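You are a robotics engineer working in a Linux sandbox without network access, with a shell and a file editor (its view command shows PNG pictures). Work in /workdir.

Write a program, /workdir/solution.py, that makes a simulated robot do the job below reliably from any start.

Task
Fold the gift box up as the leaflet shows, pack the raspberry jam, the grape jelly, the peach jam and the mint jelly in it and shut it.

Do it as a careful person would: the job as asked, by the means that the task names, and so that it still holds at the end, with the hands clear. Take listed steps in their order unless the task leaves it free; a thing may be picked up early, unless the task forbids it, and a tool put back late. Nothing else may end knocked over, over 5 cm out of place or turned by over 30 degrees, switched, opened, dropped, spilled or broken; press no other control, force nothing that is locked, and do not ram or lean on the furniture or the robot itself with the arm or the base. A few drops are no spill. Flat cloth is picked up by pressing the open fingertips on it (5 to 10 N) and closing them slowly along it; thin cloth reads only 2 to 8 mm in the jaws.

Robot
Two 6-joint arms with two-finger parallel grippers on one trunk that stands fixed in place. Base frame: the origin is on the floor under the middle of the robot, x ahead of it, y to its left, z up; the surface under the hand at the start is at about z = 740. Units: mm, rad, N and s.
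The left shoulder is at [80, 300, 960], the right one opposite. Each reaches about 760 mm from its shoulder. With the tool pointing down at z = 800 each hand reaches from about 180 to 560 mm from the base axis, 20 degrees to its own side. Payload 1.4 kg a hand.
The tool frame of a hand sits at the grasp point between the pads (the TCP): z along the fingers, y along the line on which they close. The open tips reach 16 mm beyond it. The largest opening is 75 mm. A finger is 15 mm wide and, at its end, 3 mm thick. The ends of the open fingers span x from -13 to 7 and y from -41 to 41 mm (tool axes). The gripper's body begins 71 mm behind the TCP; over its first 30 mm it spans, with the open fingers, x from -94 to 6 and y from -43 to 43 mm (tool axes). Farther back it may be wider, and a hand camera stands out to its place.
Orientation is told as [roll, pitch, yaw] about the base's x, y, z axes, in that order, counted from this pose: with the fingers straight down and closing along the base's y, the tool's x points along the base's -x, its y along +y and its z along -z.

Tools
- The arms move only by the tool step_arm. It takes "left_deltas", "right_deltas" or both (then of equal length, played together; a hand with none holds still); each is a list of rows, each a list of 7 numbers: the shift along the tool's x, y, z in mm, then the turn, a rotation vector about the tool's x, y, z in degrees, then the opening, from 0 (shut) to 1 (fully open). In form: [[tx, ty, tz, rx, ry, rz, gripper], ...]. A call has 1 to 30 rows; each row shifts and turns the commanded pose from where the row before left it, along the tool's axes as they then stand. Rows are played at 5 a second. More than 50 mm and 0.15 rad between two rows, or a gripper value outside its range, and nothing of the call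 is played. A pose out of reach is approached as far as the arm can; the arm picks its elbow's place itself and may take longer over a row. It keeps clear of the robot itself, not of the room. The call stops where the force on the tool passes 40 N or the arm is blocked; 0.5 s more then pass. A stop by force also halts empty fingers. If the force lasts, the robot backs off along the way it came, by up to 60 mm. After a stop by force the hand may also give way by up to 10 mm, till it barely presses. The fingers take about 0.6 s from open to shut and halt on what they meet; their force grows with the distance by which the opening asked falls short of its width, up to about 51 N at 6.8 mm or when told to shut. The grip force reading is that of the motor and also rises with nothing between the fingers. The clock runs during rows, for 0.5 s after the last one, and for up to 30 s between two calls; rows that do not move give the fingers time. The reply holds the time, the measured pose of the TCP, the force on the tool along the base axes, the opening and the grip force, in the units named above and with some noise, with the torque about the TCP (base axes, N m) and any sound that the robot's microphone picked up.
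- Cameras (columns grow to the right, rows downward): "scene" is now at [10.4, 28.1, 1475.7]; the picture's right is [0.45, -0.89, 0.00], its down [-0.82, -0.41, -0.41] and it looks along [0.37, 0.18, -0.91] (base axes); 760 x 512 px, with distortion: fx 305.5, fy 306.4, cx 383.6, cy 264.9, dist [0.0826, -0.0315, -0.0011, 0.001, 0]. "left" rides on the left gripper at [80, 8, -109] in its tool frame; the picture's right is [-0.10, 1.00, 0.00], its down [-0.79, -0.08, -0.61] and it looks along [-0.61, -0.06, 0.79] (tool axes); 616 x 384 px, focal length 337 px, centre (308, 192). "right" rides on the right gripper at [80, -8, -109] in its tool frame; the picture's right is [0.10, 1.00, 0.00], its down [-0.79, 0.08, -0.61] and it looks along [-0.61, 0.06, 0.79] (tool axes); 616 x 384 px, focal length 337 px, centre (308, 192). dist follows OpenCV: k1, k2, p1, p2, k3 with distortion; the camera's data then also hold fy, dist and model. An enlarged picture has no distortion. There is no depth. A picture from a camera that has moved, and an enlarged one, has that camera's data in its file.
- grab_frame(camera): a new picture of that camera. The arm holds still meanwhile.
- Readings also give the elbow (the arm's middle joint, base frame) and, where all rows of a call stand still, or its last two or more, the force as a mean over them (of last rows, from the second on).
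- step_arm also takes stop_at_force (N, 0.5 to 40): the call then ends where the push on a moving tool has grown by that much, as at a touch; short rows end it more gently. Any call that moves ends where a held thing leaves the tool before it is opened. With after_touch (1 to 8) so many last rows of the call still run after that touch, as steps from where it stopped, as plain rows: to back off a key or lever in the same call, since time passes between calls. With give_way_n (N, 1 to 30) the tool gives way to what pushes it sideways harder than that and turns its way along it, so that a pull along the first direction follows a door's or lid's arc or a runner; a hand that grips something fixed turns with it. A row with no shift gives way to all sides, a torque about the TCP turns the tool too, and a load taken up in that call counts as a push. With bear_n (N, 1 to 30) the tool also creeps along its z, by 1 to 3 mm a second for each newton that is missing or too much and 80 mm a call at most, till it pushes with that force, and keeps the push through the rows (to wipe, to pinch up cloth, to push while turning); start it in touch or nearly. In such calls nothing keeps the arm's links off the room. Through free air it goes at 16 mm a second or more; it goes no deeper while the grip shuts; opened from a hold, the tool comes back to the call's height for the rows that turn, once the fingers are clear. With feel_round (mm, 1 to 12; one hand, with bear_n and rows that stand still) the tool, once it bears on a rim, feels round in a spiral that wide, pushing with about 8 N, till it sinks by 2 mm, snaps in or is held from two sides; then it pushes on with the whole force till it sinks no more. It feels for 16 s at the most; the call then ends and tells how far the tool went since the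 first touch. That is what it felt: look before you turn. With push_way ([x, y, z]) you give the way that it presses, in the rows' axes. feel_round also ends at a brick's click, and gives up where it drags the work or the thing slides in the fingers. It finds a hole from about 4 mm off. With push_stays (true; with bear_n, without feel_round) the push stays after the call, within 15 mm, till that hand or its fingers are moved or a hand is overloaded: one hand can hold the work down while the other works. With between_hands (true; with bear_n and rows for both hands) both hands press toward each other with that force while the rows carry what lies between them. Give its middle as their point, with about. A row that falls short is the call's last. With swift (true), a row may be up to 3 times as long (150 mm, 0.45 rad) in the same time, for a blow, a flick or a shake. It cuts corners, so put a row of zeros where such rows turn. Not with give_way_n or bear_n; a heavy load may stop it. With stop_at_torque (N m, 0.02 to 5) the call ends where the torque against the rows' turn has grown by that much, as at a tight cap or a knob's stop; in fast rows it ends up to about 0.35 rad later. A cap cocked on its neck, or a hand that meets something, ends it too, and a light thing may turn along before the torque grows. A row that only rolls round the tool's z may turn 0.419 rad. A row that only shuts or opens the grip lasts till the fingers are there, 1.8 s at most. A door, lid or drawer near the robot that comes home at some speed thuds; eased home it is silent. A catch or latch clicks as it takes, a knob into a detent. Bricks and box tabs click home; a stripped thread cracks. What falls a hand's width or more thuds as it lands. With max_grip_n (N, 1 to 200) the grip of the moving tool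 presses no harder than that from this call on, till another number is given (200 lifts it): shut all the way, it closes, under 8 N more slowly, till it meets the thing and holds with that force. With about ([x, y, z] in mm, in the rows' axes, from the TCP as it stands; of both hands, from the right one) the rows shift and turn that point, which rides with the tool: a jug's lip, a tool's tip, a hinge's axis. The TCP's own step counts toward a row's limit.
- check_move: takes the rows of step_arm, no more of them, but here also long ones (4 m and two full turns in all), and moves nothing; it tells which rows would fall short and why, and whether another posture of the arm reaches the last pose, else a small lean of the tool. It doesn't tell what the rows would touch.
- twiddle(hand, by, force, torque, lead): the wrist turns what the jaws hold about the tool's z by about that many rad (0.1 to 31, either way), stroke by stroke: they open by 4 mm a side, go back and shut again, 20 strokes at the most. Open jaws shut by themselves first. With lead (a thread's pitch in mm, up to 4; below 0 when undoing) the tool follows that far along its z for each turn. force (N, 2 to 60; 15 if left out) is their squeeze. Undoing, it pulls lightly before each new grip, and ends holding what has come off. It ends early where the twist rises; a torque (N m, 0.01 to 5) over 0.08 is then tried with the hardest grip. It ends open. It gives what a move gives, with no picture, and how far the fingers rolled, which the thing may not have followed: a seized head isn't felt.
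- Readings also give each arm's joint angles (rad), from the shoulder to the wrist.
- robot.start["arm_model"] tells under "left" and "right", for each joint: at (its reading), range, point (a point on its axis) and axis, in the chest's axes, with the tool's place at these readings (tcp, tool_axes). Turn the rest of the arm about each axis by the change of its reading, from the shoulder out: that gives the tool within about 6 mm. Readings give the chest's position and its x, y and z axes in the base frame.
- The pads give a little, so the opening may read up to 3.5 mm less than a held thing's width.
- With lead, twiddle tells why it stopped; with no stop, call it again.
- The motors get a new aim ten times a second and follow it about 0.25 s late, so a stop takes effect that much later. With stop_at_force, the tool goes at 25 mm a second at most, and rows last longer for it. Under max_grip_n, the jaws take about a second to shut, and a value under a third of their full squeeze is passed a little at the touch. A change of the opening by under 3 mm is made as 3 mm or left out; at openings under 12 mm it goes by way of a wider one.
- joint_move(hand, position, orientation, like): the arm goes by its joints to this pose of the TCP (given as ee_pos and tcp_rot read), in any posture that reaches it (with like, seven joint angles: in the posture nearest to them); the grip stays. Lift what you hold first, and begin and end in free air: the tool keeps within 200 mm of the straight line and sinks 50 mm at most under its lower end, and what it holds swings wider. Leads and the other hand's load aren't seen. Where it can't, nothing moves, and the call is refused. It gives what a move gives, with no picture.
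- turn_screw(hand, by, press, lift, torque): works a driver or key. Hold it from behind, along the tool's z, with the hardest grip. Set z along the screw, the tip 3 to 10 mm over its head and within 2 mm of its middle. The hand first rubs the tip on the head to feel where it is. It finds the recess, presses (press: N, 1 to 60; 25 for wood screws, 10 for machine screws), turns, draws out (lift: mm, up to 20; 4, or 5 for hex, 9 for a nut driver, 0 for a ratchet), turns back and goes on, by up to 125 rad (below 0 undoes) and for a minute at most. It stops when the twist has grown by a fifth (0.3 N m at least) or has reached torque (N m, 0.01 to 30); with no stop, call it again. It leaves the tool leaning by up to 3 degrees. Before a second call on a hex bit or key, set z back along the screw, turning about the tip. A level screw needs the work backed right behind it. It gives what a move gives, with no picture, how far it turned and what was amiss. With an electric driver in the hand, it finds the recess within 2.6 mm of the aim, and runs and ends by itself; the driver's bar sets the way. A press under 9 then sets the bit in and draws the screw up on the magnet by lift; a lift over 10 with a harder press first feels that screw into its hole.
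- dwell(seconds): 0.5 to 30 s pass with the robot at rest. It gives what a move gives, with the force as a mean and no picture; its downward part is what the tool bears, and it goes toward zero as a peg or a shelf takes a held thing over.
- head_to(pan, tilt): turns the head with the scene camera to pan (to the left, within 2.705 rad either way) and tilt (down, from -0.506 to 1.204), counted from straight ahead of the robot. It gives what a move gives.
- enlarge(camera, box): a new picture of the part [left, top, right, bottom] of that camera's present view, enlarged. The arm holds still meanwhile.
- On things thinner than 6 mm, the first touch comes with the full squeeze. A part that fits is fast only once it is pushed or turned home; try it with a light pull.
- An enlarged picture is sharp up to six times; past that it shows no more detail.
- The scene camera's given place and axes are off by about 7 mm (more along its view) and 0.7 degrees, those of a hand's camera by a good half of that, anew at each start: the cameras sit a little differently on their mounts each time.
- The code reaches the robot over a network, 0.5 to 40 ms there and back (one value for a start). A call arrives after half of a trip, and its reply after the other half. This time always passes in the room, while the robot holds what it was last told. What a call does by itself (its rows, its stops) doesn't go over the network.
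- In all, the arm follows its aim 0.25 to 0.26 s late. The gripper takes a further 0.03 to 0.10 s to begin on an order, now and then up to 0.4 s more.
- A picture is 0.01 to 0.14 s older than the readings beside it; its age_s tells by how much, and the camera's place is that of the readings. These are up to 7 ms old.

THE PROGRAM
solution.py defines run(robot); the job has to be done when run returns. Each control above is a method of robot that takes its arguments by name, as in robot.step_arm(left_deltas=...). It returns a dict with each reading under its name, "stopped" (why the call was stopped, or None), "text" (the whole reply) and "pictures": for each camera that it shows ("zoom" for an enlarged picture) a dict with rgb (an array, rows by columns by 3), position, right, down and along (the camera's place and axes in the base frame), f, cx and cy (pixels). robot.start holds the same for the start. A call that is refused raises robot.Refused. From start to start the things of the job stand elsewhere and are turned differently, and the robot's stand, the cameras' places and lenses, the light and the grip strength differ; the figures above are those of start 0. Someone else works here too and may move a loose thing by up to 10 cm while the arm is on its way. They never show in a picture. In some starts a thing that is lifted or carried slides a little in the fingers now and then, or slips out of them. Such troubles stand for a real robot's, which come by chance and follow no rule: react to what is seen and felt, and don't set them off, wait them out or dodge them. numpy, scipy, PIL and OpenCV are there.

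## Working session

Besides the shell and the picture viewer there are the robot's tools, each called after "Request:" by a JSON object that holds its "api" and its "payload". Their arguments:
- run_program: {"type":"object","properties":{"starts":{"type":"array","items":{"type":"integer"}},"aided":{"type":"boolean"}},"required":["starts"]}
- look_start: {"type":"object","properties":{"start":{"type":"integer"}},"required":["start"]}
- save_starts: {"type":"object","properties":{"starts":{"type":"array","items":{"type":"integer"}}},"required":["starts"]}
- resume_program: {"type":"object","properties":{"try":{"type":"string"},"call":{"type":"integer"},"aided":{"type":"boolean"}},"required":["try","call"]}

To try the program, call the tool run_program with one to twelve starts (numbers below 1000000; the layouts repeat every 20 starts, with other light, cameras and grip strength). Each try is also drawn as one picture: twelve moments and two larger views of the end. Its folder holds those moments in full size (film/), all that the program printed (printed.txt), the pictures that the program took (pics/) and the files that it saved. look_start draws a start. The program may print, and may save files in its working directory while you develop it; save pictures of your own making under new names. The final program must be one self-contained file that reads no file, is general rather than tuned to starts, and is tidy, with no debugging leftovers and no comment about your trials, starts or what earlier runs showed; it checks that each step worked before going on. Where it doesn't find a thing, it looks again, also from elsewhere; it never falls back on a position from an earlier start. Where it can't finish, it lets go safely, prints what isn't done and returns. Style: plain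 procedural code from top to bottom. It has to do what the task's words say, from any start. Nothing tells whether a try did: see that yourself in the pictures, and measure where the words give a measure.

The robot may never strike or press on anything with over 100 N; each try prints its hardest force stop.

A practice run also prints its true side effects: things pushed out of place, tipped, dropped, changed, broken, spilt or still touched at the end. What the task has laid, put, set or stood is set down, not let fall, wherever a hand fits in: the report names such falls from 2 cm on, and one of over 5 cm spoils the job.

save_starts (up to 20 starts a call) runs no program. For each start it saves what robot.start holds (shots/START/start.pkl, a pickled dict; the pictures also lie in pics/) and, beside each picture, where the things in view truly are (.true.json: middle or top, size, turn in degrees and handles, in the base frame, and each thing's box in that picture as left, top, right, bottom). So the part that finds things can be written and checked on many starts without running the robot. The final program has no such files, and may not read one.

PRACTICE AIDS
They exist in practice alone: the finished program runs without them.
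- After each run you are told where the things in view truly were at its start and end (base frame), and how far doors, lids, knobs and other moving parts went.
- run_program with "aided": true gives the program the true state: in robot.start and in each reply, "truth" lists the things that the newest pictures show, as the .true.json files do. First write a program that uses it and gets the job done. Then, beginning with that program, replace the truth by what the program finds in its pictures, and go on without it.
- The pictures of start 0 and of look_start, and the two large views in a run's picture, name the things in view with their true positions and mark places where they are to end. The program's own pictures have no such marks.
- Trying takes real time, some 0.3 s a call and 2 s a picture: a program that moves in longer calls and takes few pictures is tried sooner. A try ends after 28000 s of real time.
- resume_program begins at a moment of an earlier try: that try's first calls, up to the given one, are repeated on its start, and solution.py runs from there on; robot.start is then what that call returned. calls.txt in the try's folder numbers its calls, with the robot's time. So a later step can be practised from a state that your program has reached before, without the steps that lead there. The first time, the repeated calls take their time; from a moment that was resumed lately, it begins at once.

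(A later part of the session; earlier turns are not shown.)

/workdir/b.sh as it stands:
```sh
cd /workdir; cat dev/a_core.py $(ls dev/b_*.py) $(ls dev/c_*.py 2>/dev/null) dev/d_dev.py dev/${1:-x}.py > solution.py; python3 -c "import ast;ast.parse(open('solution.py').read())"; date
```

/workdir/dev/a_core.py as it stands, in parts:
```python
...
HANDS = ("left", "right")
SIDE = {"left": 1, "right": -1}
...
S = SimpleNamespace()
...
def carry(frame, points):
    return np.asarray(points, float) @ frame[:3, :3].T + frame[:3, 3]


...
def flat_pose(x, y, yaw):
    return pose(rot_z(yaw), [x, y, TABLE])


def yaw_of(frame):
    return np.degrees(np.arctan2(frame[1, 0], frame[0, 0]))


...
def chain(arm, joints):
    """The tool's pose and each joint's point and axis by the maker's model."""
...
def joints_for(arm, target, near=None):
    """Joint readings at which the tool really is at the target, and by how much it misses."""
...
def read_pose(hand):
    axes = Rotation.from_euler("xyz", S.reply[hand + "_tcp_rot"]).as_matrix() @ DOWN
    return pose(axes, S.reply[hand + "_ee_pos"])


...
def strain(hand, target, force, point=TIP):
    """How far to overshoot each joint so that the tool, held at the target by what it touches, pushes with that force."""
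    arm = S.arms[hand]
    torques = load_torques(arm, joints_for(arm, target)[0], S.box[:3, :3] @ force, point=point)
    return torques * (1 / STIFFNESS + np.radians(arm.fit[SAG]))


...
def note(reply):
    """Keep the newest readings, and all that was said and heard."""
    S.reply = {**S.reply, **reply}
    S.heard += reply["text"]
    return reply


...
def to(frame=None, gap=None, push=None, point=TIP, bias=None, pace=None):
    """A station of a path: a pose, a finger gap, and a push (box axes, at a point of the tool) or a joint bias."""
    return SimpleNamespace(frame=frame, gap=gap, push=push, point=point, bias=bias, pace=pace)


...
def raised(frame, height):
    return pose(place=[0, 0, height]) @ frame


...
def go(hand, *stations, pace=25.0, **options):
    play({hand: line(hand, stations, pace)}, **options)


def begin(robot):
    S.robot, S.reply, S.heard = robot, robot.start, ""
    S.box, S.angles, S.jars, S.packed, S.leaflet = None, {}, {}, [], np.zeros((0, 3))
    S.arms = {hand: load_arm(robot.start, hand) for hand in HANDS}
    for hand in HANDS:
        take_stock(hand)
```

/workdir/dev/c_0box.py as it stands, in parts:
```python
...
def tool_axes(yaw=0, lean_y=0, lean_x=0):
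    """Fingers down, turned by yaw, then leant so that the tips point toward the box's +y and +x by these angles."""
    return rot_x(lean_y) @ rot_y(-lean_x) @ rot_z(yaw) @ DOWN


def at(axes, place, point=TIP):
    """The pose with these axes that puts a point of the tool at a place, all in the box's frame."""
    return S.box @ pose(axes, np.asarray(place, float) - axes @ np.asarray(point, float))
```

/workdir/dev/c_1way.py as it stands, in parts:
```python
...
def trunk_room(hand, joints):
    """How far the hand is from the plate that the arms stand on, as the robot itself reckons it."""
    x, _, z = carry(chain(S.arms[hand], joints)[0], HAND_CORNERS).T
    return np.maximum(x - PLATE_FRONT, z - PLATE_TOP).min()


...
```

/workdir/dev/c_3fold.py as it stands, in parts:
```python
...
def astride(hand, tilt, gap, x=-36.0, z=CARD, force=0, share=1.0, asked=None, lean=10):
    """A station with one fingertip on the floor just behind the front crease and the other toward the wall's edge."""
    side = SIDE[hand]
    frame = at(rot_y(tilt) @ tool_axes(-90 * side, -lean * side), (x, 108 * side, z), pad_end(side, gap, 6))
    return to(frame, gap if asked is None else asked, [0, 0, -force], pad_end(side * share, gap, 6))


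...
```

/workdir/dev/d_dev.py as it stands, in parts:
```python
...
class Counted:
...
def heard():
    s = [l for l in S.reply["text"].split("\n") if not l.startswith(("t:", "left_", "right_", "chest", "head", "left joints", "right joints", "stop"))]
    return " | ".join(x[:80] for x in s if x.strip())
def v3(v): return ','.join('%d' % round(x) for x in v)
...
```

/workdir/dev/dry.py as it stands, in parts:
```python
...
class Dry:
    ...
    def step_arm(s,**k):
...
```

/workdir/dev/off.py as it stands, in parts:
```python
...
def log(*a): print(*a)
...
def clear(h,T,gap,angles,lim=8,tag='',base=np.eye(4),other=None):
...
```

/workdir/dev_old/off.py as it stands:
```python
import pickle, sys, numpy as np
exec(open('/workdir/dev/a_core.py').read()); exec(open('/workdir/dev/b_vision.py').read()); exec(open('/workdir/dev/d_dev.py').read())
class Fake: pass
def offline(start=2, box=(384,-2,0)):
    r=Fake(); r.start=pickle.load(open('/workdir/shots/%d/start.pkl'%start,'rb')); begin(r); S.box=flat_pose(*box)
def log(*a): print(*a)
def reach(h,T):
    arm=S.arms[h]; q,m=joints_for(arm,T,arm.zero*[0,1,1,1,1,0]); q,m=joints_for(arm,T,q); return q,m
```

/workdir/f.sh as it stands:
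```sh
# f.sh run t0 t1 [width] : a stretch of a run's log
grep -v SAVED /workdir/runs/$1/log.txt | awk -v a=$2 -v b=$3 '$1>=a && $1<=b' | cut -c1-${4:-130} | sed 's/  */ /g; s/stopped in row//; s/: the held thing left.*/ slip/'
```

```bash
cd /workdir; for s in 23 26 27 29 34 35 37; do echo == $s; awk '/===== raise the front wall/{p=1} /===== slide the blank straight|===== raise the back/{p=0} p' runs/055_start$s/log.txt | grep -vE "SAVED|MISS" | cut -c1-105 | sed 's/  */ /g; s/stopped in row//; s/: the held thing left.*/ slip/; s/the force on the tool passed its limit at//; s/(the readings.*//' | head -52; done
```

```text
== 23
 171.7 ===== raise the front wall 0
 174.5 astride TRUTH ([347.0, -2.0, 742.0], -93.0, 0) 
 178.4 grip l -39,109,1 e 2,-1,2 F -1,0,23 g69 
 178.4 grip r -37,-109,2 e 1,1,1 F -3,-2,22 g71 
 180.1 tilt 8 l -39,108,2 e 2,0,1 F -1,-2,20 g67 front=10 
 181.2 tilt 17 l -41,110,2 e 3,-2,1 F -1,-1,20 g66 front=20 
 187.9 grip l -38,108,1 e 2,0,2 F -3,-2,24 g70 front=6 
 187.9 grip r -37,-108,2 e 1,0,1 F -2,-1,20 g71 
 189.6 tilt 8 l -39,108,2 e 2,0,1 F -1,-2,21 g68 front=17 
 190.7 tilt 16 l -39,109,2 e 2,-1,1 F -2,-1,20 g68 front=25 
 192.0 tilt 28 l -43,110,3 e 5,-2,0 F -2,-2,18 g64 front=33 
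 193.1 tilt 38 l -44,111,4 e 6,-3,-1 F -4,1,18 g64 front=43 
 199.1 STOP  5 (right hand) slip
 200.0 STOP  1 (right hand) slip
 200.7 deep r -41,-108,3 e 11,0,-1 F -3,1,16 g52 front=53 
 205.6 deep l -74,121,32 e 42,-13,-29 F 0,0,1 g28 
 206.4 STOP  2 (right hand):  49 N 
 206.4 TROUBLE  2 (right hand):  49 N (the reading
 219.7 LOOK 358,14,2 true 350,-1,1 front=40
 219.7 ===== raise the front wall 1
 225.0 astride TRUTH ([350.0, -1.0, 742.0], -89.0, 0) front=40
 229.0 grip l -37,110,2 e 2,-2,1 F -2,-1,17 g57 
 229.0 grip r -38,-111,2 e 3,3,1 F -4,0,21 g57 
 230.1 tilt 8 l -37,111,2 e 0,-3,1 F 0,0,12 g54 front=49 
 231.3 tilt 16 l -37,111,2 e -1,-3,1 F 0,0,14 g54 front=57 
 232.6 tilt 28 l -40,113,3 e 1,-5,1 F -2,1,16 g50 front=71 
 233.7 tilt 38 l -41,114,5 e 2,-6,0 F -4,1,15 g50 front=80 
 238.7 deep r -40,-111,3 e 9,3,0 F -3,0,18 g49 
 243.3 deep l -46,116,2 e 14,-8,1 F -3,1,13 g27 front=68 
 244.9 over l -45,116,3 e 14,-8,0 F -2,0,9 g26 front=78 
 244.9 over r -41,-110,3 e 10,2,1 F -1,-3,14 g26 
 246.6 over l -43,115,3 e 11,-7,0 F 0,-1,8 g17 front=94 
 246.6 over r -41,-111,3 e 11,3,0 F -2,-1,13 g18 
 248.4 over l -42,117,4 e 11,-9,-1 F -4,1,10 g15 front=108 
 248.4 over r -40,-111,4 e 9,3,-1 F -5,1,11 g13 
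 250.3 over l -37,117,5 e 6,-9,-2 F -5,1,12 g8 front=124 
 250.3 over r -38,-111,5 e 7,3,-2 F -5,0,12 g8 
 251.9 over l -34,117,4 e 3,-9,-1 F -3,1,14 g5 front=135 
 251.9 over r -36,-111,6 e 5,3,-2 F -7,3,18 g5 
 263.0 LOOK 364,13,2 true 355,-1,1 front=78
== 26
 165.3 ===== raise the front wall 0
 168.1 astride TRUTH ([328.0, -5.0, 741.0], -87.0, 0) 
 172.1 grip l -38,110,2 e 2,-2,1 F -3,0,16 g69 
 172.1 grip r -41,-108,2 e 3,0,1 F -2,0,18 g68 
 173.7 tilt 8 l -40,110,2 e 3,-2,1 F -2,0,17 g66 front=11 
 174.8 tilt 17 l -42,111,3 e 4,-3,0 F -2,1,18 g66 front=20 
 181.7 grip l -40,108,2 e 3,0,1 F -5,-1,18 g68 front=5 
 181.7 grip r -39,-108,2 e 2,0,1 F -2,2,18 g69 
 183.3 tilt 8 l -40,108,2 e 3,0,1 F -4,-1,18 g67 front=17 
 184.2 tilt 16 l -41,109,2 e 4,-1,1 F -4,-1,18 g66 front=25 
 185.6 tilt 28 l -45,110,3 e 6,-2,0 F -4,0,17 g63 front=36 
 186.7 tilt 38 l -45,110,4 e 6,-2,0 F -5,0,16 g62 front=46 
 191.5 deep r -45,-111,2 e 14,3,0 F -3,2,13 g51 front=54 
 196.7 STOP  3 (right hand) slip
 198.3 deep l -41,110,2 e 10,-2,1 F -4,-1,22 g27 front=67 
 199.5 over l -42,111,2 e 12,-3,1 F -3,0,16 g27 front=77 
 199.5 over r -44,-111,2 e 13,3,1 F -2,-1,16 g26 
 200.6 over l -43,112,3 e 11,-4,0 F -5,-1,12 g16 front=93 
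 200.6 over r -45,-112,3 e 14,4,0 F -4,1,12 g17 
 202.0 over l -42,111,4 e 11,-3,0 F -5,-1,11 g13 front=108 
 202.0 over r -43,-112,3 e 12,4,0 F -5,1,11 g13 
 203.8 over l -38,112,4 e 7,-4,0 F -5,-1,13 g8 front=123 
 203.8 over r -38,-112,3 e 7,4,0 F -4,1,14 g8 
 205.5 over l -33,111,4 e 2,-3,-1 F 0,0,18 g5 front=135 LFE=-2 RFE=-2 
 205.5 over r -34,-113,3 e 2,5,0 F -4,1,17 g4 
 216.6 LOOK 321,-6,2 true 334,-5,3 front=78
== 27
 166.0 ===== raise the front wall 0
 168.8 astride TRUTH ([331.0, 8.0, 742.0], -90.0, 0) 
 172.6 grip l -38,108,1 e 1,0,2 F -1,-1,17 g70 
 172.6 grip r -38,-107,2 e 1,-1,1 F -3,1,23 g69 
 174.2 tilt 8 l -40,109,1 e 3,-1,2 F 0,-1,17 g67 front=11 
 175.4 tilt 17 l -39,109,1 e 2,-1,2 F 0,-1,19 g67 front=20 
 182.1 grip l -39,108,1 e 3,0,2 F -4,-2,21 g68 front=6 
 182.1 grip r -38,-107,2 e 1,-1,1 F -2,0,23 g69 
 183.7 tilt 8 l -42,109,1 e 5,-1,2 F 0,0,18 g66 front=16 
 184.8 tilt 16 l -41,108,2 e 4,0,1 F 1,0,15 g66 front=25 
 186.2 tilt 28 l -46,111,3 e 8,-3,1 F -3,0,17 g62 front=32 
 187.3 tilt 38 l -46,111,3 e 8,-3,1 F -4,0,13 g61 front=10 
 192.3 deep r -47,-109,6 e 19,1,-4 F -4,1,25 g55 front=32 
 197.3 STOP  3 (left hand):  47 N 
 197.3 TROUBLE  3 (left hand):  47 N 
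 209.8 LOOK 332,8,0 true 333,8,0 front=23
 209.8 ===== raise the front wall 1
 213.6 astride TRUTH ([333.0, 8.0, 742.0], -90.0, 0) front=23
 217.6 grip l -43,108,2 e 4,0,1 F 1,-1,9 g59 front=26 
 217.6 grip r -39,-111,2 e 1,3,1 F 1,1,25 g60 
 219.2 tilt 8 l -44,109,2 e 7,-1,1 F 0,0,13 g55 front=40 
 220.1 tilt 16 l -44,111,2 e 6,-3,1 F -1,1,11 g55 front=48 
 221.4 tilt 28 l -45,111,3 e 7,-3,0 F -3,1,12 g53 front=62 
 222.5 tilt 38 l -44,112,4 e 6,-4,0 F -5,2,12 g52 front=72 
 227.5 deep r -42,-112,2 e 10,4,1 F -2,-1,20 g49 
 231.8 deep l -45,111,2 e 13,-3,1 F -2,0,10 g27 front=68 
 233.0 over l -45,112,2 e 14,-4,1 F -2,0,7 g26 front=76 
 233.0 over r -41,-111,3 e 10,3,0 F -1,1,19 g26 
 234.1 over l -45,113,3 e 14,-5,0 F -3,0,6 g18 front=93 
 234.1 over r -42,-112,3 e 10,4,0 F -3,1,17 g17 
 235.7 over l -42,114,3 e 12,-6,-1 F -5,1,6 g14 front=108 
 235.7 over r -40,-111,3 e 9,3,0 F -1,2,14 g13 
 237.8 STOP  4 (left hand) slip
 239.0 STOP  1 (right hand) slip
 239.7 over l -36,112,3 e 5,-4,0 F -2,-1,10 g8 front=124 
 239.7 over r -36,-113,4 e 5,5,0 F -4,0,9 g8 
 241.8 STOP  3 (left hand) slip
 242.5 over l -31,112,3 e 0,-4,0 F -3,0,14 g5 front=134 
 242.5 over r -31,-112,5 e 0,4,-2 F -4,0,15 g5 
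 255.0 LOOK 341,8,0 true 341,8,0 front=78
== 29
 189.6 ===== raise the front wall 0
 192.4 astride TRUTH ([342.0, 9.0, 742.0], -89.0, 0) 
 206.0 grip l -38,109,2 e 1,-1,1 F -3,0,25 g69 
 206.0 grip r -40,-107,2 e 2,-1,1 F -3,0,16 g66 
 207.6 tilt 8 l -39,109,3 e 2,-1,0 F -2,-1,21 g68 front=11 
 208.8 tilt 17 l -40,109,3 e 3,-1,1 F -2,-1,20 g67 front=20 
 225.2 grip l -41,109,2 e 3,-1,1 F -5,0,25 g66 front=6 
 225.2 grip r -46,-107,2 e 5,-1,1 F -4,0,16 g62 
 225.2 TROUBLE a finger missed the front wall's edge
 226.0 STOP  1 (left hand):  42 N 
 240.2 LOOK 370,11,-1 true 357,9,-2 front=2
 240.2 ===== raise the front wall 1
 243.8 astride TRUTH ([357.0, 9.0, 742.0], -92.0, 1) front=4
 257.4 grip l -41,107,2 e 3,1,1 F -2,0,17 g66 
 257.4 grip r -40,-111,2 e 3,3,1 F -1,0,18 g67 
 259.0 tilt 8 l -43,107,2 e 6,1,1 F -1,-1,16 g64 front=14 
 260.1 tilt 17 l -45,108,3 e 7,0,0 F -2,0,18 g64 front=23 
 276.6 grip l -43,106,2 e 4,2,1 F -3,-1,18 g65 front=8 
 276.6 grip r -40,-109,2 e 3,1,1 F -3,0,18 g68 
 278.2 tilt 8 l -45,106,2 e 8,2,1 F -1,0,18 g63 front=19 
 279.3 tilt 16 l -43,106,3 e 6,2,0 F 2,-1,20 g63 front=27 
 281.1 STOP  4 (left hand) slip
 282.4 tilt 28 l -48,108,3 e 10,0,1 F -3,0,21 g58 front=13 
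 283.5 tilt 38 l -49,108,5 e 10,0,0 F -5,0,15 g58 
 288.5 deep r -38,-108,2 e 7,0,1 F -4,-1,22 g50 front=8 
 292.9 STOP  3 (left hand):  45 N 
 292.9 TROUBLE  3 (left hand):  45 N 
 305.8 LOOK 376,10,-4 true 363,7,-4 front=8
 305.8 ===== raise the front wall 2
 310.4 astride TRUTH ([363.0, 7.0, 742.0], -94.0, 0) 
 314.3 grip l -39,108,2 e 2,0,1 F -2,-1,18 g68 front=9 
 314.3 grip r -40,-113,0 e 3,5,3 F -6,-1,27 g68 
 316.0 tilt 8 l -40,108,2 e 3,0,1 F -3,-1,20 g66 front=20 
 317.1 tilt 16 l -40,108,3 e 3,0,1 F 0,-1,16 g66 front=30 
 318.5 tilt 28 l -46,110,4 e 8,-2,0 F -5,0,17 g62 front=43 
 319.6 tilt 38 l -46,110,5 e 7,-2,-1 F -3,0,14 g61 front=53 
 324.6 deep r -37,-110,2 e 6,2,1 F -3,1,21 g50 front=62 
 329.2 deep l -41,109,2 e 10,-1,1 F -3,-2,20 g29 front=65 
 330.9 over l -41,109,3 e 10,-1,0 F -1,-1,15 g27 front=76 
 330.9 over r -41,-111,2 e 9,3,1 F -2,-1,20 g26 
 332.1 over l -43,111,3 e 12,-3,0 F -3,0,10 g17 front=93 
 332.1 over r -42,-111,2 e 10,3,1 F -3,0,18 g16 
 333.6 over l -45,111,4 e 13,-3,-1 F -7,-1,11 g11 front=109 
 333.6 over r -41,-110,3 e 10,2,0 F -1,0,15 g13 
 335.4 over l -40,112,5 e 8,-4,-2 F -6,0,14 g8 front=123 
 335.4 over r -39,-111,4 e 8,3,-1 F -4,1,14 g8 
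 336.9 STOP  3 (left hand):  50 N 
 336.9 TROUBLE  3 (left hand):  50 N 
 338.8 STOP  1 (right hand) slip
 340.3 STOP  2 (right hand) slip
 343.4 tight way left 852.3 12
 348.0 tight way right 937.2 11
== 34
 176.1 ===== raise the front wall 0
 178.9 astride TRUTH ([312.0, -3.0, 742.0], -89.0, 0) 
 197.3 grip l -41,108,2 e 2,0,1 F -4,-1,19 g65 
 197.3 grip r -37,-109,2 e 0,1,1 F -3,-1,23 g70 
 198.9 tilt 8 l -44,109,2 e 8,-1,1 F -4,1,21 g63 front=11 
 200.0 tilt 17 l -45,110,3 e 8,-2,0 F -4,2,16 g63 front=20 
 221.3 grip l -42,108,2 e 4,0,1 F -4,1,19 g64 front=6 
 221.3 grip r -37,-108,2 e 0,0,1 F -3,1,24 g69 
 222.9 tilt 8 l -44,108,2 e 8,0,1 F -3,0,19 g63 front=17 
 224.1 tilt 16 l -44,108,3 e 8,0,0 F -3,1,20 g63 front=23 
 225.4 tilt 28 l -48,110,5 e 11,-2,-2 F -5,2,18 g61 front=35 
 227.0 tilt 38 l -47,109,6 e 10,-1,-3 F -5,2,19 g61 front=44 
 232.1 deep r -42,-110,3 e 11,2,0 F -4,1,19 g51 front=54 
 237.1 STOP  3 (right hand) slip
 238.7 deep l -41,106,2 e 10,2,1 F -6,-2,24 g28 front=65 
 240.3 over l -41,107,2 e 10,1,1 F -3,-1,18 g27 front=76 
 240.3 over r -41,-109,3 e 10,1,0 F -2,-1,19 g26 
 241.5 over l -42,107,3 e 11,1,0 F -5,-1,14 g17 front=92 
 241.5 over r -42,-110,3 e 12,2,0 F -3,-1,16 g20 
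 242.8 over l -42,107,4 e 11,1,-1 F -5,-1,12 g13 front=108 
 242.8 over r -42,-110,4 e 11,2,-1 F -5,1,11 g13 
 244.7 over l -38,107,4 e 7,1,-1 F -3,-1,12 g8 front=124 
 244.7 over r -40,-111,5 e 9,3,-1 F -6,2,12 g8 
 246.3 over l -32,106,4 e 0,2,0 F 0,-3,16 g4 front=136 RFE=-2 
 246.3 over r -34,-111,5 e 3,3,-1 F -3,2,17 g4 
 257.6 LOOK 319,-13,0 true 317,-4,1 front=78
== 35
 172.6 ===== raise the front wall 0
 175.5 astride TRUTH ([326.0, 3.0, 742.0], -87.0, 0) 
 179.7 grip l -39,108,3 e 1,0,0 F 0,-1,12 g66 
 179.7 grip r -40,-109,2 e 3,1,1 F -4,0,17 g68 
 181.4 tilt 8 l -42,110,3 e 5,-2,0 F -3,0,17 g64 front=11 
 182.6 tilt 17 l -43,110,3 e 6,-2,0 F -3,0,17 g64 front=20 
 189.6 grip l -37,105,3 e 0,3,0 F 0,-2,18 g68 front=6 
 189.6 grip r -39,-108,2 e 3,0,1 F -4,1,18 g69 
 191.3 tilt 8 l -40,107,3 e 3,1,0 F -1,0,13 g66 front=17 
 192.3 tilt 16 l -42,108,3 e 5,0,0 F -3,1,15 g66 front=25 
 193.6 tilt 28 l -43,108,4 e 5,0,0 F -1,0,16 g62 front=34 
 194.8 tilt 38 l -45,110,6 e 7,-2,-2 F -5,2,17 g62 front=43 
 200.8 STOP  5 (right hand) slip
 202.1 STOP  1 (right hand) slip
 203.3 deep r -44,-110,3 e 13,2,0 F -4,-1,17 g50 front=54 
 205.6 STOP  5 (right hand) slip
 210.8 STOP  3 (right hand) slip
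 212.5 deep l -42,110,3 e 11,-2,0 F -4,0,27 g29 front=68 LFE=-2 
 214.3 over l -43,110,3 e 11,-2,0 F -4,-1,19 g25 front=79 
 214.3 over r -41,-109,2 e 10,1,1 F -3,1,18 g26 
 216.0 over l -44,111,3 e 12,-3,0 F -4,-1,13 g17 front=94 
 216.0 over r -42,-109,3 e 11,1,0 F -3,1,16 g18 
 217.5 over l -44,111,4 e 13,-3,-1 F -4,-1,12 g13 front=110 
 217.5 over r -42,-110,4 e 10,2,0 F -5,1,14 g11 
 219.4 over l -40,111,5 e 9,-3,-2 F -3,-1,14 g8 front=124 LFE=1 
 219.4 over r -38,-110,5 e 7,2,-1 F -6,3,12 g8 
 221.6 STOP  3 (left hand) slip
 222.4 over l -30,109,3 e -1,-1,0 F 2,0,13 g4 front=136 LFE=-1 RFE=-2 
 222.4 over r -31,-110,4 e 0,2,0 F -1,2,12 g4 
 235.1 LOOK 331,4,4 true 332,3,4 front=78
== 37
 147.7 ===== raise the front wall 0
 150.6 astride TRUTH ([322.0, 6.0, 742.0], -92.0, 0) 
 154.9 grip l -42,110,2 e 4,-2,1 F -5,1,18 g67 
 154.9 grip r -35,-108,3 e 0,0,0 F -2,-1,22 g71 
 156.6 tilt 8 l -42,110,2 e 6,-2,1 F -4,0,16 g66 front=11 
 157.8 tilt 17 l -43,110,2 e 7,-2,1 F -3,1,19 g65 front=20 
 164.7 grip l -39,107,1 e 3,1,2 F -5,0,18 g68 front=6 
 164.7 grip r -37,-108,3 e 1,0,0 F -4,0,22 g70 
 166.3 tilt 8 l -41,106,2 e 4,2,1 F -1,-1,20 g67 front=17 
 167.5 tilt 16 l -42,107,2 e 5,1,1 F -4,0,17 g67 front=24 
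 168.9 tilt 28 l -45,107,3 e 7,1,0 F -4,2,17 g63 front=37 
 170.2 tilt 38 l -45,107,5 e 7,1,-1 F -5,0,16 g63 front=47 
 175.8 STOP  5 (left hand) slip
 178.0 deep r -39,-108,3 e 9,0,-1 F -2,0,25 g50 front=56 
 182.6 deep l -33,109,0 e 2,-1,3 F -7,0,28 g29 front=72 
 183.7 over l -32,109,2 e 1,-1,1 F -4,1,25 g26 front=83 
 183.7 over r -38,-107,3 e 6,-1,0 F 0,1,25 g25 
 185.4 over l -32,108,2 e 1,0,1 F -3,0,24 g18 front=98 
 185.4 over r -39,-108,4 e 7,0,0 F -2,2,17 g17 
 187.3 over l -34,108,3 e 3,0,0 F -4,0,17 g13 front=110 
 187.3 over r -40,-109,4 e 9,1,-1 F -5,2,12 g13 
 188.7 over l -35,106,7 e 4,2,-5 F -6,-2,21 g10 front=118 
 188.7 over r -34,-111,7 e 3,3,-4 F -7,12,27 g8 
 190.3 STOP  3 (left hand) slip
 191.7 over l -26,103,5 e -5,5,-1 F -1,1,19 g5 front=133 
 191.7 over r -30,-111,6 e -1,3,-3 F 0,1,23 g5 
 204.6 LOOK 313,12,-3 true 332,4,-3 front=77
```

```bash
cd /workdir; cat > /tmp/sep.py <<'E'
exec(open('/workdir/dev/off.py').read())
def ld(p):
    vars(S).update(pickle.load(open('/workdir/runs/'+p+'.pkl','rb')))
def maker(h,stn):
    q,m=joints_for(S.arms[h],stn.frame,reach(h,stn.frame)[0]); b=strain(h,stn.frame,stn.push,stn.point)
    return q,b,m
for s in (21,23,26,27,29,31,34,35,37,38):
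    ld('055_start%d/cal'%s); out=[]
    for h in HANDS: S.arms[h].joints=reach(h,astride(h,0,75).frame)[0]
    ys=[]; rooms=[]
    for h in HANDS:
        q,b,m=maker(h,astride(h,-2,75,z=60)); T=chain(S.arms[h],q)[0]
        ys.append(SIDE[h]*carry(T,[[-94,43,-71],[-94,-43,-71],[-94,43,-62],[-94,-43,-62]])[:,1]); 
        q,b,m=maker(h,astride(h,-2,75,force=18,share=0.4)); rooms.append('%.0f/%.0f'%(trunk_room(h,q),trunk_room(h,q+b)))
    e=[]
    for tilt in (40,45,50):
        for h in HANDS:
            q,b,m=maker(h,astride(h,tilt,5,-31,force=14,lean=12+0.4*tilt)); L=S.arms[h].limits; mar=np.minimum(q+b-L[:,0],L[:,1]-q-b); e.append('%.2f'%(mar.min()-m/10))
    print(s,'box %.0f'%S.box[0,3],'sep %.0f'%(ys[0].min()+ys[1].min()),'room',rooms,'ease40/45/50',e, 'foot %.0f'%S.leaflet[np.abs(S.leaflet[:, 1]) < 100, 0].min(initial=1000))
E
python3 /tmp/sep.py
cat > dev/x.py <<'E'
def run(robot):
    begin(Counted(robot)); S.box = flat_pose(400, 0, 0)
    def show(tag):
        log(tag, *[h[0] + " " + v3(read_pose(h)[:3, 3]) + " sent " + v3(S.arms[h].sent[:3, 3]) + " F " + v3(S.reply[h + "_force"]) for h in HANDS], heard(), S.reply["stopped"])
    spot = at(tool_axes(0), (-130, 420, 0))
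    go("left", raised(spot, 60), raised(spot, 15)); go("left", to(raised(spot, -14), pace=4)); show("pressed")
    near = at(tool_axes(90), (-130, -300, 30))
    go("right", raised(near, 100), near); show("near")
    z = [0, 0, 0, 0, 0, 0, 1]
    for k in range(2):
        note(robot.step_arm(left_deltas=[z] * 8, right_deltas=[[0, -10 * 1, 0, 0, 0, 0, 1]] * 7 + [[0, 0, -10, 0, 0, 0, 1]])); show("short"); log(S.reply["text"][:400].replace("\n", " | "))
        note(robot.step_arm(left_deltas=[z] * 2, right_deltas=[z] * 2)); show("zero")
    note(robot.step_arm(left_deltas=[z] * 4, right_deltas=[[0, 10, 0, 0, 0, 0, 1]] * 4)); show("back")
    for k in range(2):
        note(robot.step_arm(left_deltas=[z] * 12, right_deltas=[[0, 10 * 1, 0, 0, 0, 0, 1]] * 11 + [[0, 0, -10, 0, 0, 0, 1]])); show("short2"); log(S.reply["text"][:400].replace("\n", " | "))
        note(robot.step_arm(left_deltas=[z] * 2, right_deltas=[z] * 2)); show("zero")
E
sh b.sh
```

```text
21 box 326 sep 46 room ['37/27', '38/31'] ease40/45/50 ['0.51', '0.55', '0.41', '0.46', '0.30', '0.36'] foot 632
23 box 355 sep 40 room ['43/32', '46/39'] ease40/45/50 ['0.52', '0.49', '0.43', '0.39', '0.32', '0.29'] foot 698
26 box 315 sep 41 room ['19/12', '24/13'] ease40/45/50 ['0.64', '0.60', '0.55', '0.51', '0.46', '0.41'] foot 571
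27 box 330 sep 36 room ['22/10', '30/22'] ease40/45/50 ['0.67', '0.55', '0.59', '0.45', '0.49', '0.35'] foot 587
29 box 355 sep 46 room ['35/24', '46/38'] ease40/45/50 ['0.59', '0.45', '0.49', '0.35', '0.39', '0.24'] foot 671
31 box 320 sep 39 room ['20/12', '9/-2'] ease40/45/50 ['0.55', '0.71', '0.46', '0.63', '0.36', '0.54'] foot 573
34 box 313 sep 53 room ['15/9', '14/6'] ease40/45/50 ['0.58', '0.59', '0.48', '0.49', '0.39', '0.40'] foot 566
35 box 324 sep 46 room ['17/8', '29/21'] ease40/45/50 ['0.66', '0.51', '0.57', '0.41', '0.48', '0.30'] foot 668
37 box 303 sep 56 room ['33/28', '20/13'] ease40/45/50 ['0.43', '0.62', '0.32', '0.53', '-0.04', '0.43'] foot 586
38 box 329 sep 30 room ['28/17', '25/13'] ease40/45/50 ['0.59', '0.61', '0.50', '0.52', '0.41', '0.43'] foot 597
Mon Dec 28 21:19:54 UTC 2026
```

Request:
{"api": "run_program", "payload": {"starts": [0], "aided": true}}

```text
start 0: the program ran to its end; ended at 23 s after 12 calls; force stops 0; side effects: none; picture: runs/056_start0/film.png
truly, at the start (base frame, mm): gift box middle [417.0, 128.0, 741.0], turned -103.0 degrees; raspberry jam middle [622.0, 278.0, 761.0], turned -13.0 degrees; gift box inside top [421.0, 127.0, 743.0], turned -103.0 degrees; grape jelly middle [541.0, 326.0, 761.0], turned 118.0 degrees; peach jam middle [578.0, -81.0, 761.0], turned 57.0 degrees; mint jelly middle [484.0, -122.0, 761.0], turned 97.0 degrees; gift box left front ear middle [377.0, 279.0, 741.0], turned to -0.0 degrees (shut 90.0, open 0.0); gift box left outer wall middle [451.0, 281.0, 741.0], turned to -0.0 degrees (shut 90.0, open 0.0); gift box left wall top middle [459.0, 316.0, 741.0], turned to -0.0 degrees (shut 90.0, open 0.0); gift box left inner wall middle [466.0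, 350.0, 741.0], turned to -0.0 degrees (shut 90.0, open 0.0); gift box front wall middle [345.0, 144.0, 741.0], turned to -0.0 degrees (shut 90.0, open 0.0); gift box left back ear middle [517.0, 247.0, 741.0], turned to 0.0 degrees (shut 90.0, open 0.0); gift box back wall middle [489.0, 112.0, 741.0], turned to -0.0 degrees (shut 90.0, open 0.0); gift box left lid wing middle [588.0, 228.0, 741.0], turned to 0.0 degrees (shut 90.0, open 0.0); gift box lid middle [560.0, 96.0, 741.0], turned to -0.0 degrees (shut 90.0, open 0.0); gift box right front ear middle [316.0, 10.0, 741.0], turned to -0.0 degrees (shut 90.0, open 0.0)
truly, at the end (base frame, mm): gift box middle [417.0, 128.0, 741.0], turned -103.0 degrees; raspberry jam middle [622.0, 278.0, 761.0], turned -13.0 degrees; gift box inside top [421.0, 127.0, 743.0], turned -103.0 degrees; grape jelly middle [541.0, 326.0, 761.0], turned 118.0 degrees; peach jam middle [578.0, -81.0, 761.0], turned 57.0 degrees; mint jelly middle [484.0, -122.0, 761.0], turned 97.0 degrees; gift box left front ear middle [377.0, 279.0, 741.0], turned to -0.0 degrees (shut 90.0, open 0.0); gift box left inner wall middle [466.0, 350.0, 741.0], turned to -0.0 degrees (shut 90.0, open 0.0); gift box left wall top middle [459.0, 316.0, 741.0], turned to -0.0 degrees (shut 90.0, open 0.0); gift box left outer wall middle [451.0, 281.0, 741.0], turned to -0.0 degrees (shut 90.0, open 0.0); gift box right inner wall middle [367.0, -93.0, 741.0], turned to -0.0 degrees (shut 90.0, open 0.0); gift box front wall middle [345.0, 144.0, 741.0], turned to -0.0 degrees (shut 90.0, open 0.0); gift box right wall top middle [375.0, -59.0, 741.0], turned to -0.0 degrees (shut 90.0, open 0.0); gift box left back ear middle [517.0, 247.0, 741.0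], turned to 0.0 degrees (shut 90.0, open 0.0); gift box right outer wall middle [383.0, -24.0, 741.0], turned to -0.0 degrees (shut 90.0, open 0.0); gift box right front ear middle [316.0, 10.0, 741.0], turned to -0.0 degrees (shut 90.0, open 0.0)
truly, parts that move: gift box left front ear turns from 90 (shut) to 0 (open) degrees: -0 at the start, -0 to -0 on the way, -0 at the end; gift box left outer wall turns from 90 (shut) to 0 (open) degrees: -0 at the start, -0 to -0 on the way, -0 at the end; gift box left wall top turns from 90 (shut) to 0 (open) degrees: -0 at the start, -0 to -0 on the way, -0 at the end; gift box left inner wall turns from 90 (shut) to 0 (open) degrees: -0 at the start, -0 to -0 on the way, -0 at the end; gift box front wall turns from 90 (shut) to 0 (open) degrees: -0 at the start, -0 to -0 on the way, -0 at the end; gift box left back ear turns from 90 (shut) to 0 (open) degrees: 0 at the start, 0 to 0 on the way, 0 at the end; gift box back wall turns from 90 (shut) to 0 (open) degrees: -0 at the start, -0 to -0 on the way, -0 at the end; gift box left lid wing turns from 90 (shut) to 0 (open) degrees: 0 at the start, 0 to 0 on the way, 0 at the end
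```

```bash
cd /workdir; cut -c1-420 runs/056_start0/log.txt; grep MISS runs/055_start21/log.txt | head -5 | cut -c1-120;  grep MISS runs/055_start29/log.txt | head -3 | cut -c1-120; grep MISS runs/055_start37/log.txt | head -3 | cut -c1-120; grep MISS runs/055_start23/log.txt | head -3 | cut -c1-120
```

```text
   4.7 pressed l 269,420,752 sent 274,422,744 F 3,2,34 r 290,-414,980 sent 290,-414,980 F 0,0,0  None
   8.7 near l 269,420,752 sent 274,422,744 F 2,3,34 r 275,-299,788 sent 274,-299,788 F 0,0,1  None
  10.8 short l 269,420,752 sent 274,422,744 F 4,4,34 r 344,-300,798 sent 274,-299,788 F -1,0,-1  None
  10.8 t: 10.8 | left_ee_pos: [268.6, 419.7, 751.8] | left_tcp_rot: [-0.005, 0.017, -0.004] | left_force: [4.3, 3.9, 34.0] | left_wrist_torque: [-1.22, 0.07, 0.18] | left_finger_gap: 74.5 | left_grip_force: 0.1 | left_joint angles: [-0.44, 0.459, 0.0, 2.302, 0.398, 1.574, -0.443] | left_elbow: [184.0, 358.0, 1197.0] | right_ee_pos: [344.1, -300.4, 797.7] | right_tcp_rot: [-0.01, -0.004, 1.571] | right_force: [-0.7, -
  11.8 zero l 269,420,752 sent 274,422,744 F 3,3,34 r 344,-300,798 sent 274,-299,788 F 0,0,0  None
  13.9 short l 269,420,752 sent 274,422,744 F 2,3,34 r 413,-300,809 sent 274,-299,788 F 0,1,0  None
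  13.9 t: 13.9 | left_ee_pos: [268.6, 419.7, 751.8] | left_tcp_rot: [-0.005, 0.017, -0.004] | left_force: [2.3, 2.9, 33.8] | left_wrist_torque: [-1.17, 0.05, 0.14] | left_finger_gap: 74.5 | left_grip_force: 0.2 | left_joint angles: [-0.44, 0.459, 0.0, 2.302, 0.398, 1.574, -0.443] | left_elbow: [184.0, 358.0, 1197.0] | right_ee_pos: [413.4, -299.8, 808.8] | right_tcp_rot: [-0.009, -0.004, 1.571] | right_force: [0.1, 1
  14.8 zero l 269,420,752 sent 274,422,744 F 3,3,35 r 414,-300,809 sent 274,-299,788 F 1,0,-1  None
  16.2 back l 269,420,752 sent 274,422,744 F 3,4,35 r 372,-300,808 sent 274,-299,788 F 1,0,-1  None
  19.1 short2 l 269,420,752 sent 274,422,744 F 3,4,34 r 262,-300,817 sent 274,-299,788 F 0,0,-2  None
  19.1 t: 19.1 | left_ee_pos: [268.6, 419.7, 751.8] | left_tcp_rot: [-0.005, 0.017, -0.004] | left_force: [2.6, 3.5, 34.1] | left_wrist_torque: [-1.21, 0.04, 0.14] | left_finger_gap: 74.5 | left_grip_force: 0.0 | left_joint angles: [-0.44, 0.459, 0.0, 2.302, 0.398, 1.573, -0.443] | left_elbow: [184.0, 358.0, 1197.0] | right_ee_pos: [262.5, -299.6, 817.0] | right_tcp_rot: [-0.008, -0.003, 1.571] | right_force: [0.1, 0
  20.0 zero l 269,420,752 sent 274,422,744 F 3,3,34 r 263,-300,817 sent 274,-299,788 F 1,0,0  None
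  21.6 short2 l 269,420,752 sent 274,422,744 F 3,4,34 r 222,-300,818 sent 274,-299,788 F 1,0,0 right hand out of reach, approached as far as the arm can: row 5 (row 5: the arm None
  21.6 t: 21.6 | left_ee_pos: [268.6, 419.7, 751.8] | left_tcp_rot: [-0.005, 0.017, -0.004] | left_force: [3.4, 3.5, 33.8] | left_wrist_torque: [-1.25, 0.04, 0.11] | left_finger_gap: 74.5 | left_grip_force: 0.1 | left_joint angles: [-0.44, 0.459, 0.0, 2.302, 0.398, 1.573, -0.443] | left_elbow: [184.0, 358.0, 1197.0] | right_ee_pos: [222.5, -299.9, 817.9] | right_tcp_rot: [-0.012, -0.005, 1.573] | right_force: [0.8, 0
  22.5 zero l 269,420,752 sent 274,422,744 F 3,4,34 r 222,-300,818 sent 274,-299,788 F 0,0,0  None
 280.9 MISS left 16.2 [ 0.3  1.1  1.2  1.5  0.9 -1.4]
 280.9 MISS left 31.9 [ 0.3  1.1  1.2  1.5  0.9 -1.4]
 280.9 MISS left 49.5 [ 0.3  1.1  1.1  1.5  0.9 -1.4]
 283.2 MISS right 15.6 [ 0.3  1.1  1.2  1.5  0.8 -1.3]
 283.2 MISS right 31.2 [ 0.3  1.1  1.2  1.5  0.8 -1.3]
 335.4 MISS left 15.6 [ 0.3  1.3  1.   1.5  0.8 -1.3]
 336.9 MISS left 13.6 [ 0.3  1.2  1.1  1.5  0.9 -1.3]
 337.6 MISS left 13.4 [ 0.3  1.2  1.1  1.5  0.9 -1.3]
 250.3 MISS right 18.7 [ 0.3  1.2  1.1  1.5  0.8 -1.3]
```

```bash
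cd /workdir; cat > /tmp/sep.py <<'E'
exec(open('/workdir/dev/off.py').read())
np.set_printoptions(precision=2)
def ld(p):
    vars(S).update(pickle.load(open('/workdir/runs/'+p+'.pkl','rb')))
for p in ('23/cal','23/raise_the_front_wall0','29/raise_the_front_wall1','37/cal','21/cal'):
    ld('055_start'+p); print(p,S.box[:2,3],yaw_of(S.box))
    for h in HANDS:
        for tilt in (28,40,45,50):
            stn=astride(h,tilt,5,-31,force=14,lean=12+0.4*tilt); q,m=joints_for(S.arms[h],stn.frame,reach(h,stn.frame)[0]); S.arms[h].joints=q
            print('  ',h,tilt,q,'%.0f'%m,strain(h,stn.frame,stn.push,stn.point))
print(S.arms['left'].limits.T, S.arms['left'].fit[:6], S.arms['right'].fit[:6])
for tilt,lean in ((40,28),(50,32),(45,30),(45,20),(45,40)):
    clear('left',astride('left',tilt,5,-31,lean=lean).frame,5,{'front':85+tilt},20,'%d %d'%(tilt,lean))
E
python3 /tmp/sep.py
```

```text
23/cal [354.99  12.11] -2.677596280995625
   left 28 [ 0.47  0.8   1.71  0.89  0.98 -1.14] 0 [ 0.    0.01  0.01 -0.1   0.07 -0.03]
   left 40 [ 0.4   0.99  1.48  1.16  0.86 -1.23] 0 [ 0.    0.01  0.   -0.15  0.08 -0.05]
   left 45 [ 0.38  1.07  1.37  1.28  0.81 -1.26] 0 [ 0.    0.01  0.   -0.17  0.08 -0.05]
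   left 50 [ 0.36  1.16  1.27  1.4   0.77 -1.3 ] 0 [ 0.    0.01  0.   -0.18  0.08 -0.05]
   right 28 [ 0.45  0.81  1.7   0.95  1.02 -1.03] 0 [ 0.    0.01  0.01 -0.11  0.06 -0.04]
   right 40 [ 0.38  0.99  1.48  1.21  0.88 -1.12] 0 [ 0.    0.01  0.   -0.16  0.08 -0.05]
   right 45 [ 0.36  1.07  1.38  1.32  0.83 -1.16] 0 [ 0.    0.01  0.   -0.18  0.08 -0.05]
   right 50 [ 0.34  1.16  1.27  1.44  0.79 -1.2 ] 0 [ 0.    0.01  0.   -0.19  0.08 -0.06]
23/raise_the_front_wall0 [357.99  13.51] 1.5224037190043753
   left 28 [ 0.46  0.77  1.78  0.81  0.96 -1.06] 0 [ 0.    0.01  0.01 -0.09  0.07 -0.03]
   left 40 [ 0.39  0.94  1.56  1.07  0.83 -1.15] 0 [ 0.    0.01  0.   -0.14  0.09 -0.05]
   left 45 [ 0.36  1.02  1.47  1.18  0.78 -1.19] 0 [ 0.    0.01  0.   -0.16  0.09 -0.05]
   left 50 [ 0.34  1.11  1.37  1.3   0.74 -1.24] 0 [ 0.    0.01  0.   -0.17  0.09 -0.05]
   right 28 [ 0.45  0.86  1.59  1.04  1.04 -1.11] 0 [ 0.    0.01  0.01 -0.12  0.06 -0.04]
   right 40 [ 0.39  1.06  1.34  1.33  0.92 -1.2 ] 0 [ 0.    0.01  0.   -0.17  0.07 -0.05]
   right 45 [ 0.37  1.15  1.22  1.45  0.87 -1.24] 0 [ 0.    0.01  0.   -0.19  0.07 -0.06]
   right 50 [ 0.34  1.25  1.09  1.52  0.83 -1.27] 19 [ 0.    0.02  0.   -0.19  0.07 -0.06]
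29/raise_the_front_wall1 [375.83   9.72] -4.070321068315012
   left 28 [ 0.43  0.87  1.58  1.01  1.03 -1.16] 0 [ 0.    0.01  0.01 -0.11  0.06 -0.03]
   left 40 [ 0.37  1.08  1.31  1.31  0.92 -1.24] 0 [ 0.    0.01  0.   -0.16  0.07 -0.05]
   left 45 [ 0.35  1.17  1.19  1.44  0.88 -1.28] 0 [ 0.    0.01  0.   -0.18  0.07 -0.05]
   left 50 [ 0.33  1.27  1.05  1.52  0.84 -1.31] 16 [ 0.    0.01  0.   -0.19  0.07 -0.05]
   right 28 [ 0.44  0.83  1.65  0.94  0.97 -0.98] 0 [ 0.    0.01  0.01 -0.11  0.07 -0.04]
   right 40 [ 0.37  1.01  1.42  1.19  0.83 -1.07] 0 [ 0.    0.01  0.   -0.15  0.09 -0.05]
   right 45 [ 0.35  1.1   1.32  1.31  0.78 -1.11] 0 [ 0.    0.01  0.   -0.17  0.09 -0.05]
   right 50 [ 0.33  1.18  1.21  1.43  0.73 -1.15] 0 [ 0.    0.01  0.   -0.18  0.09 -0.06]
37/cal [303.47  13.86] -2.0704931911020177
   left 28 [ 0.45  0.81  1.71  1.01  1.   -1.14] 0 [ 0.    0.01  0.   -0.13  0.06 -0.04]
   left 40 [ 0.38  1.    1.48  1.28  0.88 -1.23] 0 [ 0.    0.01  0.   -0.17  0.07 -0.05]
   left 45 [ 0.36  1.08  1.37  1.4   0.83 -1.27] 0 [ 0.    0.01  0.   -0.19  0.07 -0.06]
   left 50 [ 0.34  1.17  1.26  1.52  0.79 -1.31] 3 [ 0.    0.01  0.   -0.2   0.07 -0.06]
   right 28 [ 0.48  0.73  1.85  0.82  0.93 -1.08] 0 [ 0.    0.01  0.01 -0.09  0.08 -0.03]
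   right 40 [ 0.4   0.9   1.65  1.06  0.79 -1.18] 0 [ 0.    0.01  0.   -0.14  0.1  -0.05]
   right 45 [ 0.38  0.98  1.57  1.16  0.74 -1.22] 0 [ 0.    0.01  0.   -0.16  0.1  -0.05]
   right 50 [ 0.35  1.06  1.48  1.27  0.69 -1.27] 0 [ 0.    0.01  0.   -0.17  0.1  -0.06]
21/cal [326.14   9.75] -3.4824325635092017
   left 28 [ 0.44  0.79  1.75  0.91  0.99 -1.17] 0 [ 0.    0.01  0.01 -0.1   0.06 -0.03]
   left 40 [ 0.37  0.98  1.51  1.18  0.87 -1.26] 0 [ 0.    0.01  0.   -0.15  0.08 -0.05]
   left 45 [ 0.35  1.06  1.41  1.3   0.83 -1.3 ] 0 [ 0.    0.01  0.   -0.17  0.08 -0.05]
   left 50 [ 0.33  1.15  1.3   1.42  0.79 -1.33] 0 [ 0.    0.01  0.   -0.19  0.08 -0.06]
   right 28 [ 0.48  0.79  1.74  0.89  0.99 -1.03] 0 [ 0.    0.01  0.01 -0.1   0.07 -0.04]
   right 40 [ 0.41  0.96  1.53  1.14  0.84 -1.13] 0 [ 0.    0.01  0.   -0.15  0.09 -0.05]
   right 45 [ 0.38  1.04  1.44  1.25  0.79 -1.17] 0 [ 0.    0.01  0.   -0.17  0.09 -0.05]
   right 50 [ 0.36  1.12  1.34  1.36  0.74 -1.21] 0 [ 0.    0.01  0.   -0.18  0.09 -0.06]
[[-2.58 -1.54  0.03 -1.54  0.03 -2.06]
 [ 3.02  2.06  3.05  1.54  3.11  2.06]] [ 0.65  1.34 -0.62  0.15  1.08  0.35] [-0.67  0.09 -0.79 -3.12 -1.08  1.67]
40 28 l j3 0.35 q2 1.51 w [465. 142. 950.] | f+/table 1, f+/floor -1@z16, f+/front 6@z16, f+/LFE 8@z-6, f+/LO 11@z2, f-/table 6, f-/floor 3@z16, f-/front -1@z12, f-/LFE -0@z-10, f-/LO 14@z8, body/LFE 18
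50 32 l j3 0.11 q2 1.30 w [499. 151. 917.] | f+/table 1, f+/floor -1@z14, f+/front 5@z16, f+/LFE 6@z-4, f+/LO 8@z-2, f-/table 7, f-/floor 4@z16, f-/front -1@z16, f-/LFE 1@z-6, f-/LO 14@z6, body/table 14, body/LFE 20, body/LBE 11, body/LO 12
45 30 l j3 0.23 q2 1.41 w [483. 146. 934.] | f+/table 1, f+/floor -1@z16, f+/front 6@z16, f+/LFE 7@z-6, f+/LO 10@z0, f-/table 7, f-/floor 4@z16, f-/front -1@z16, f-/LFE 0@z-8, f-/LO 14@z8, body/LFE 19, body/LBE 19, body/LO 19
45 20 l j3 0.15 q2 1.29 w [485. 110. 938.] | f+/table 1, f+/floor -1@z16, f+/front 6@z16, f+/LFE 8@z-14, f+/LO 12@z2, f-/table 7, f-/floor 4@z16, f-/front -1@z16, f-/LFE 2@z-16, f-/LO 15@z10, body/LFE 20
45 40 l j3 0.32 q2 1.51 w [477. 180. 927.] | f+/table 1, f+/floor -1@z14, f+/front 6@z16, f+/LFE 7@z-2, f+/LO 7@z-2, f-/table 7, f-/floor 4@z16, f-/front -1@z16, f-/LFE 0@z-4, f-/LO 13@z4, body/table 17, body/LFE 18, body/LBE 15, body/LO 14, cam/table 15, cam/LI 12
```

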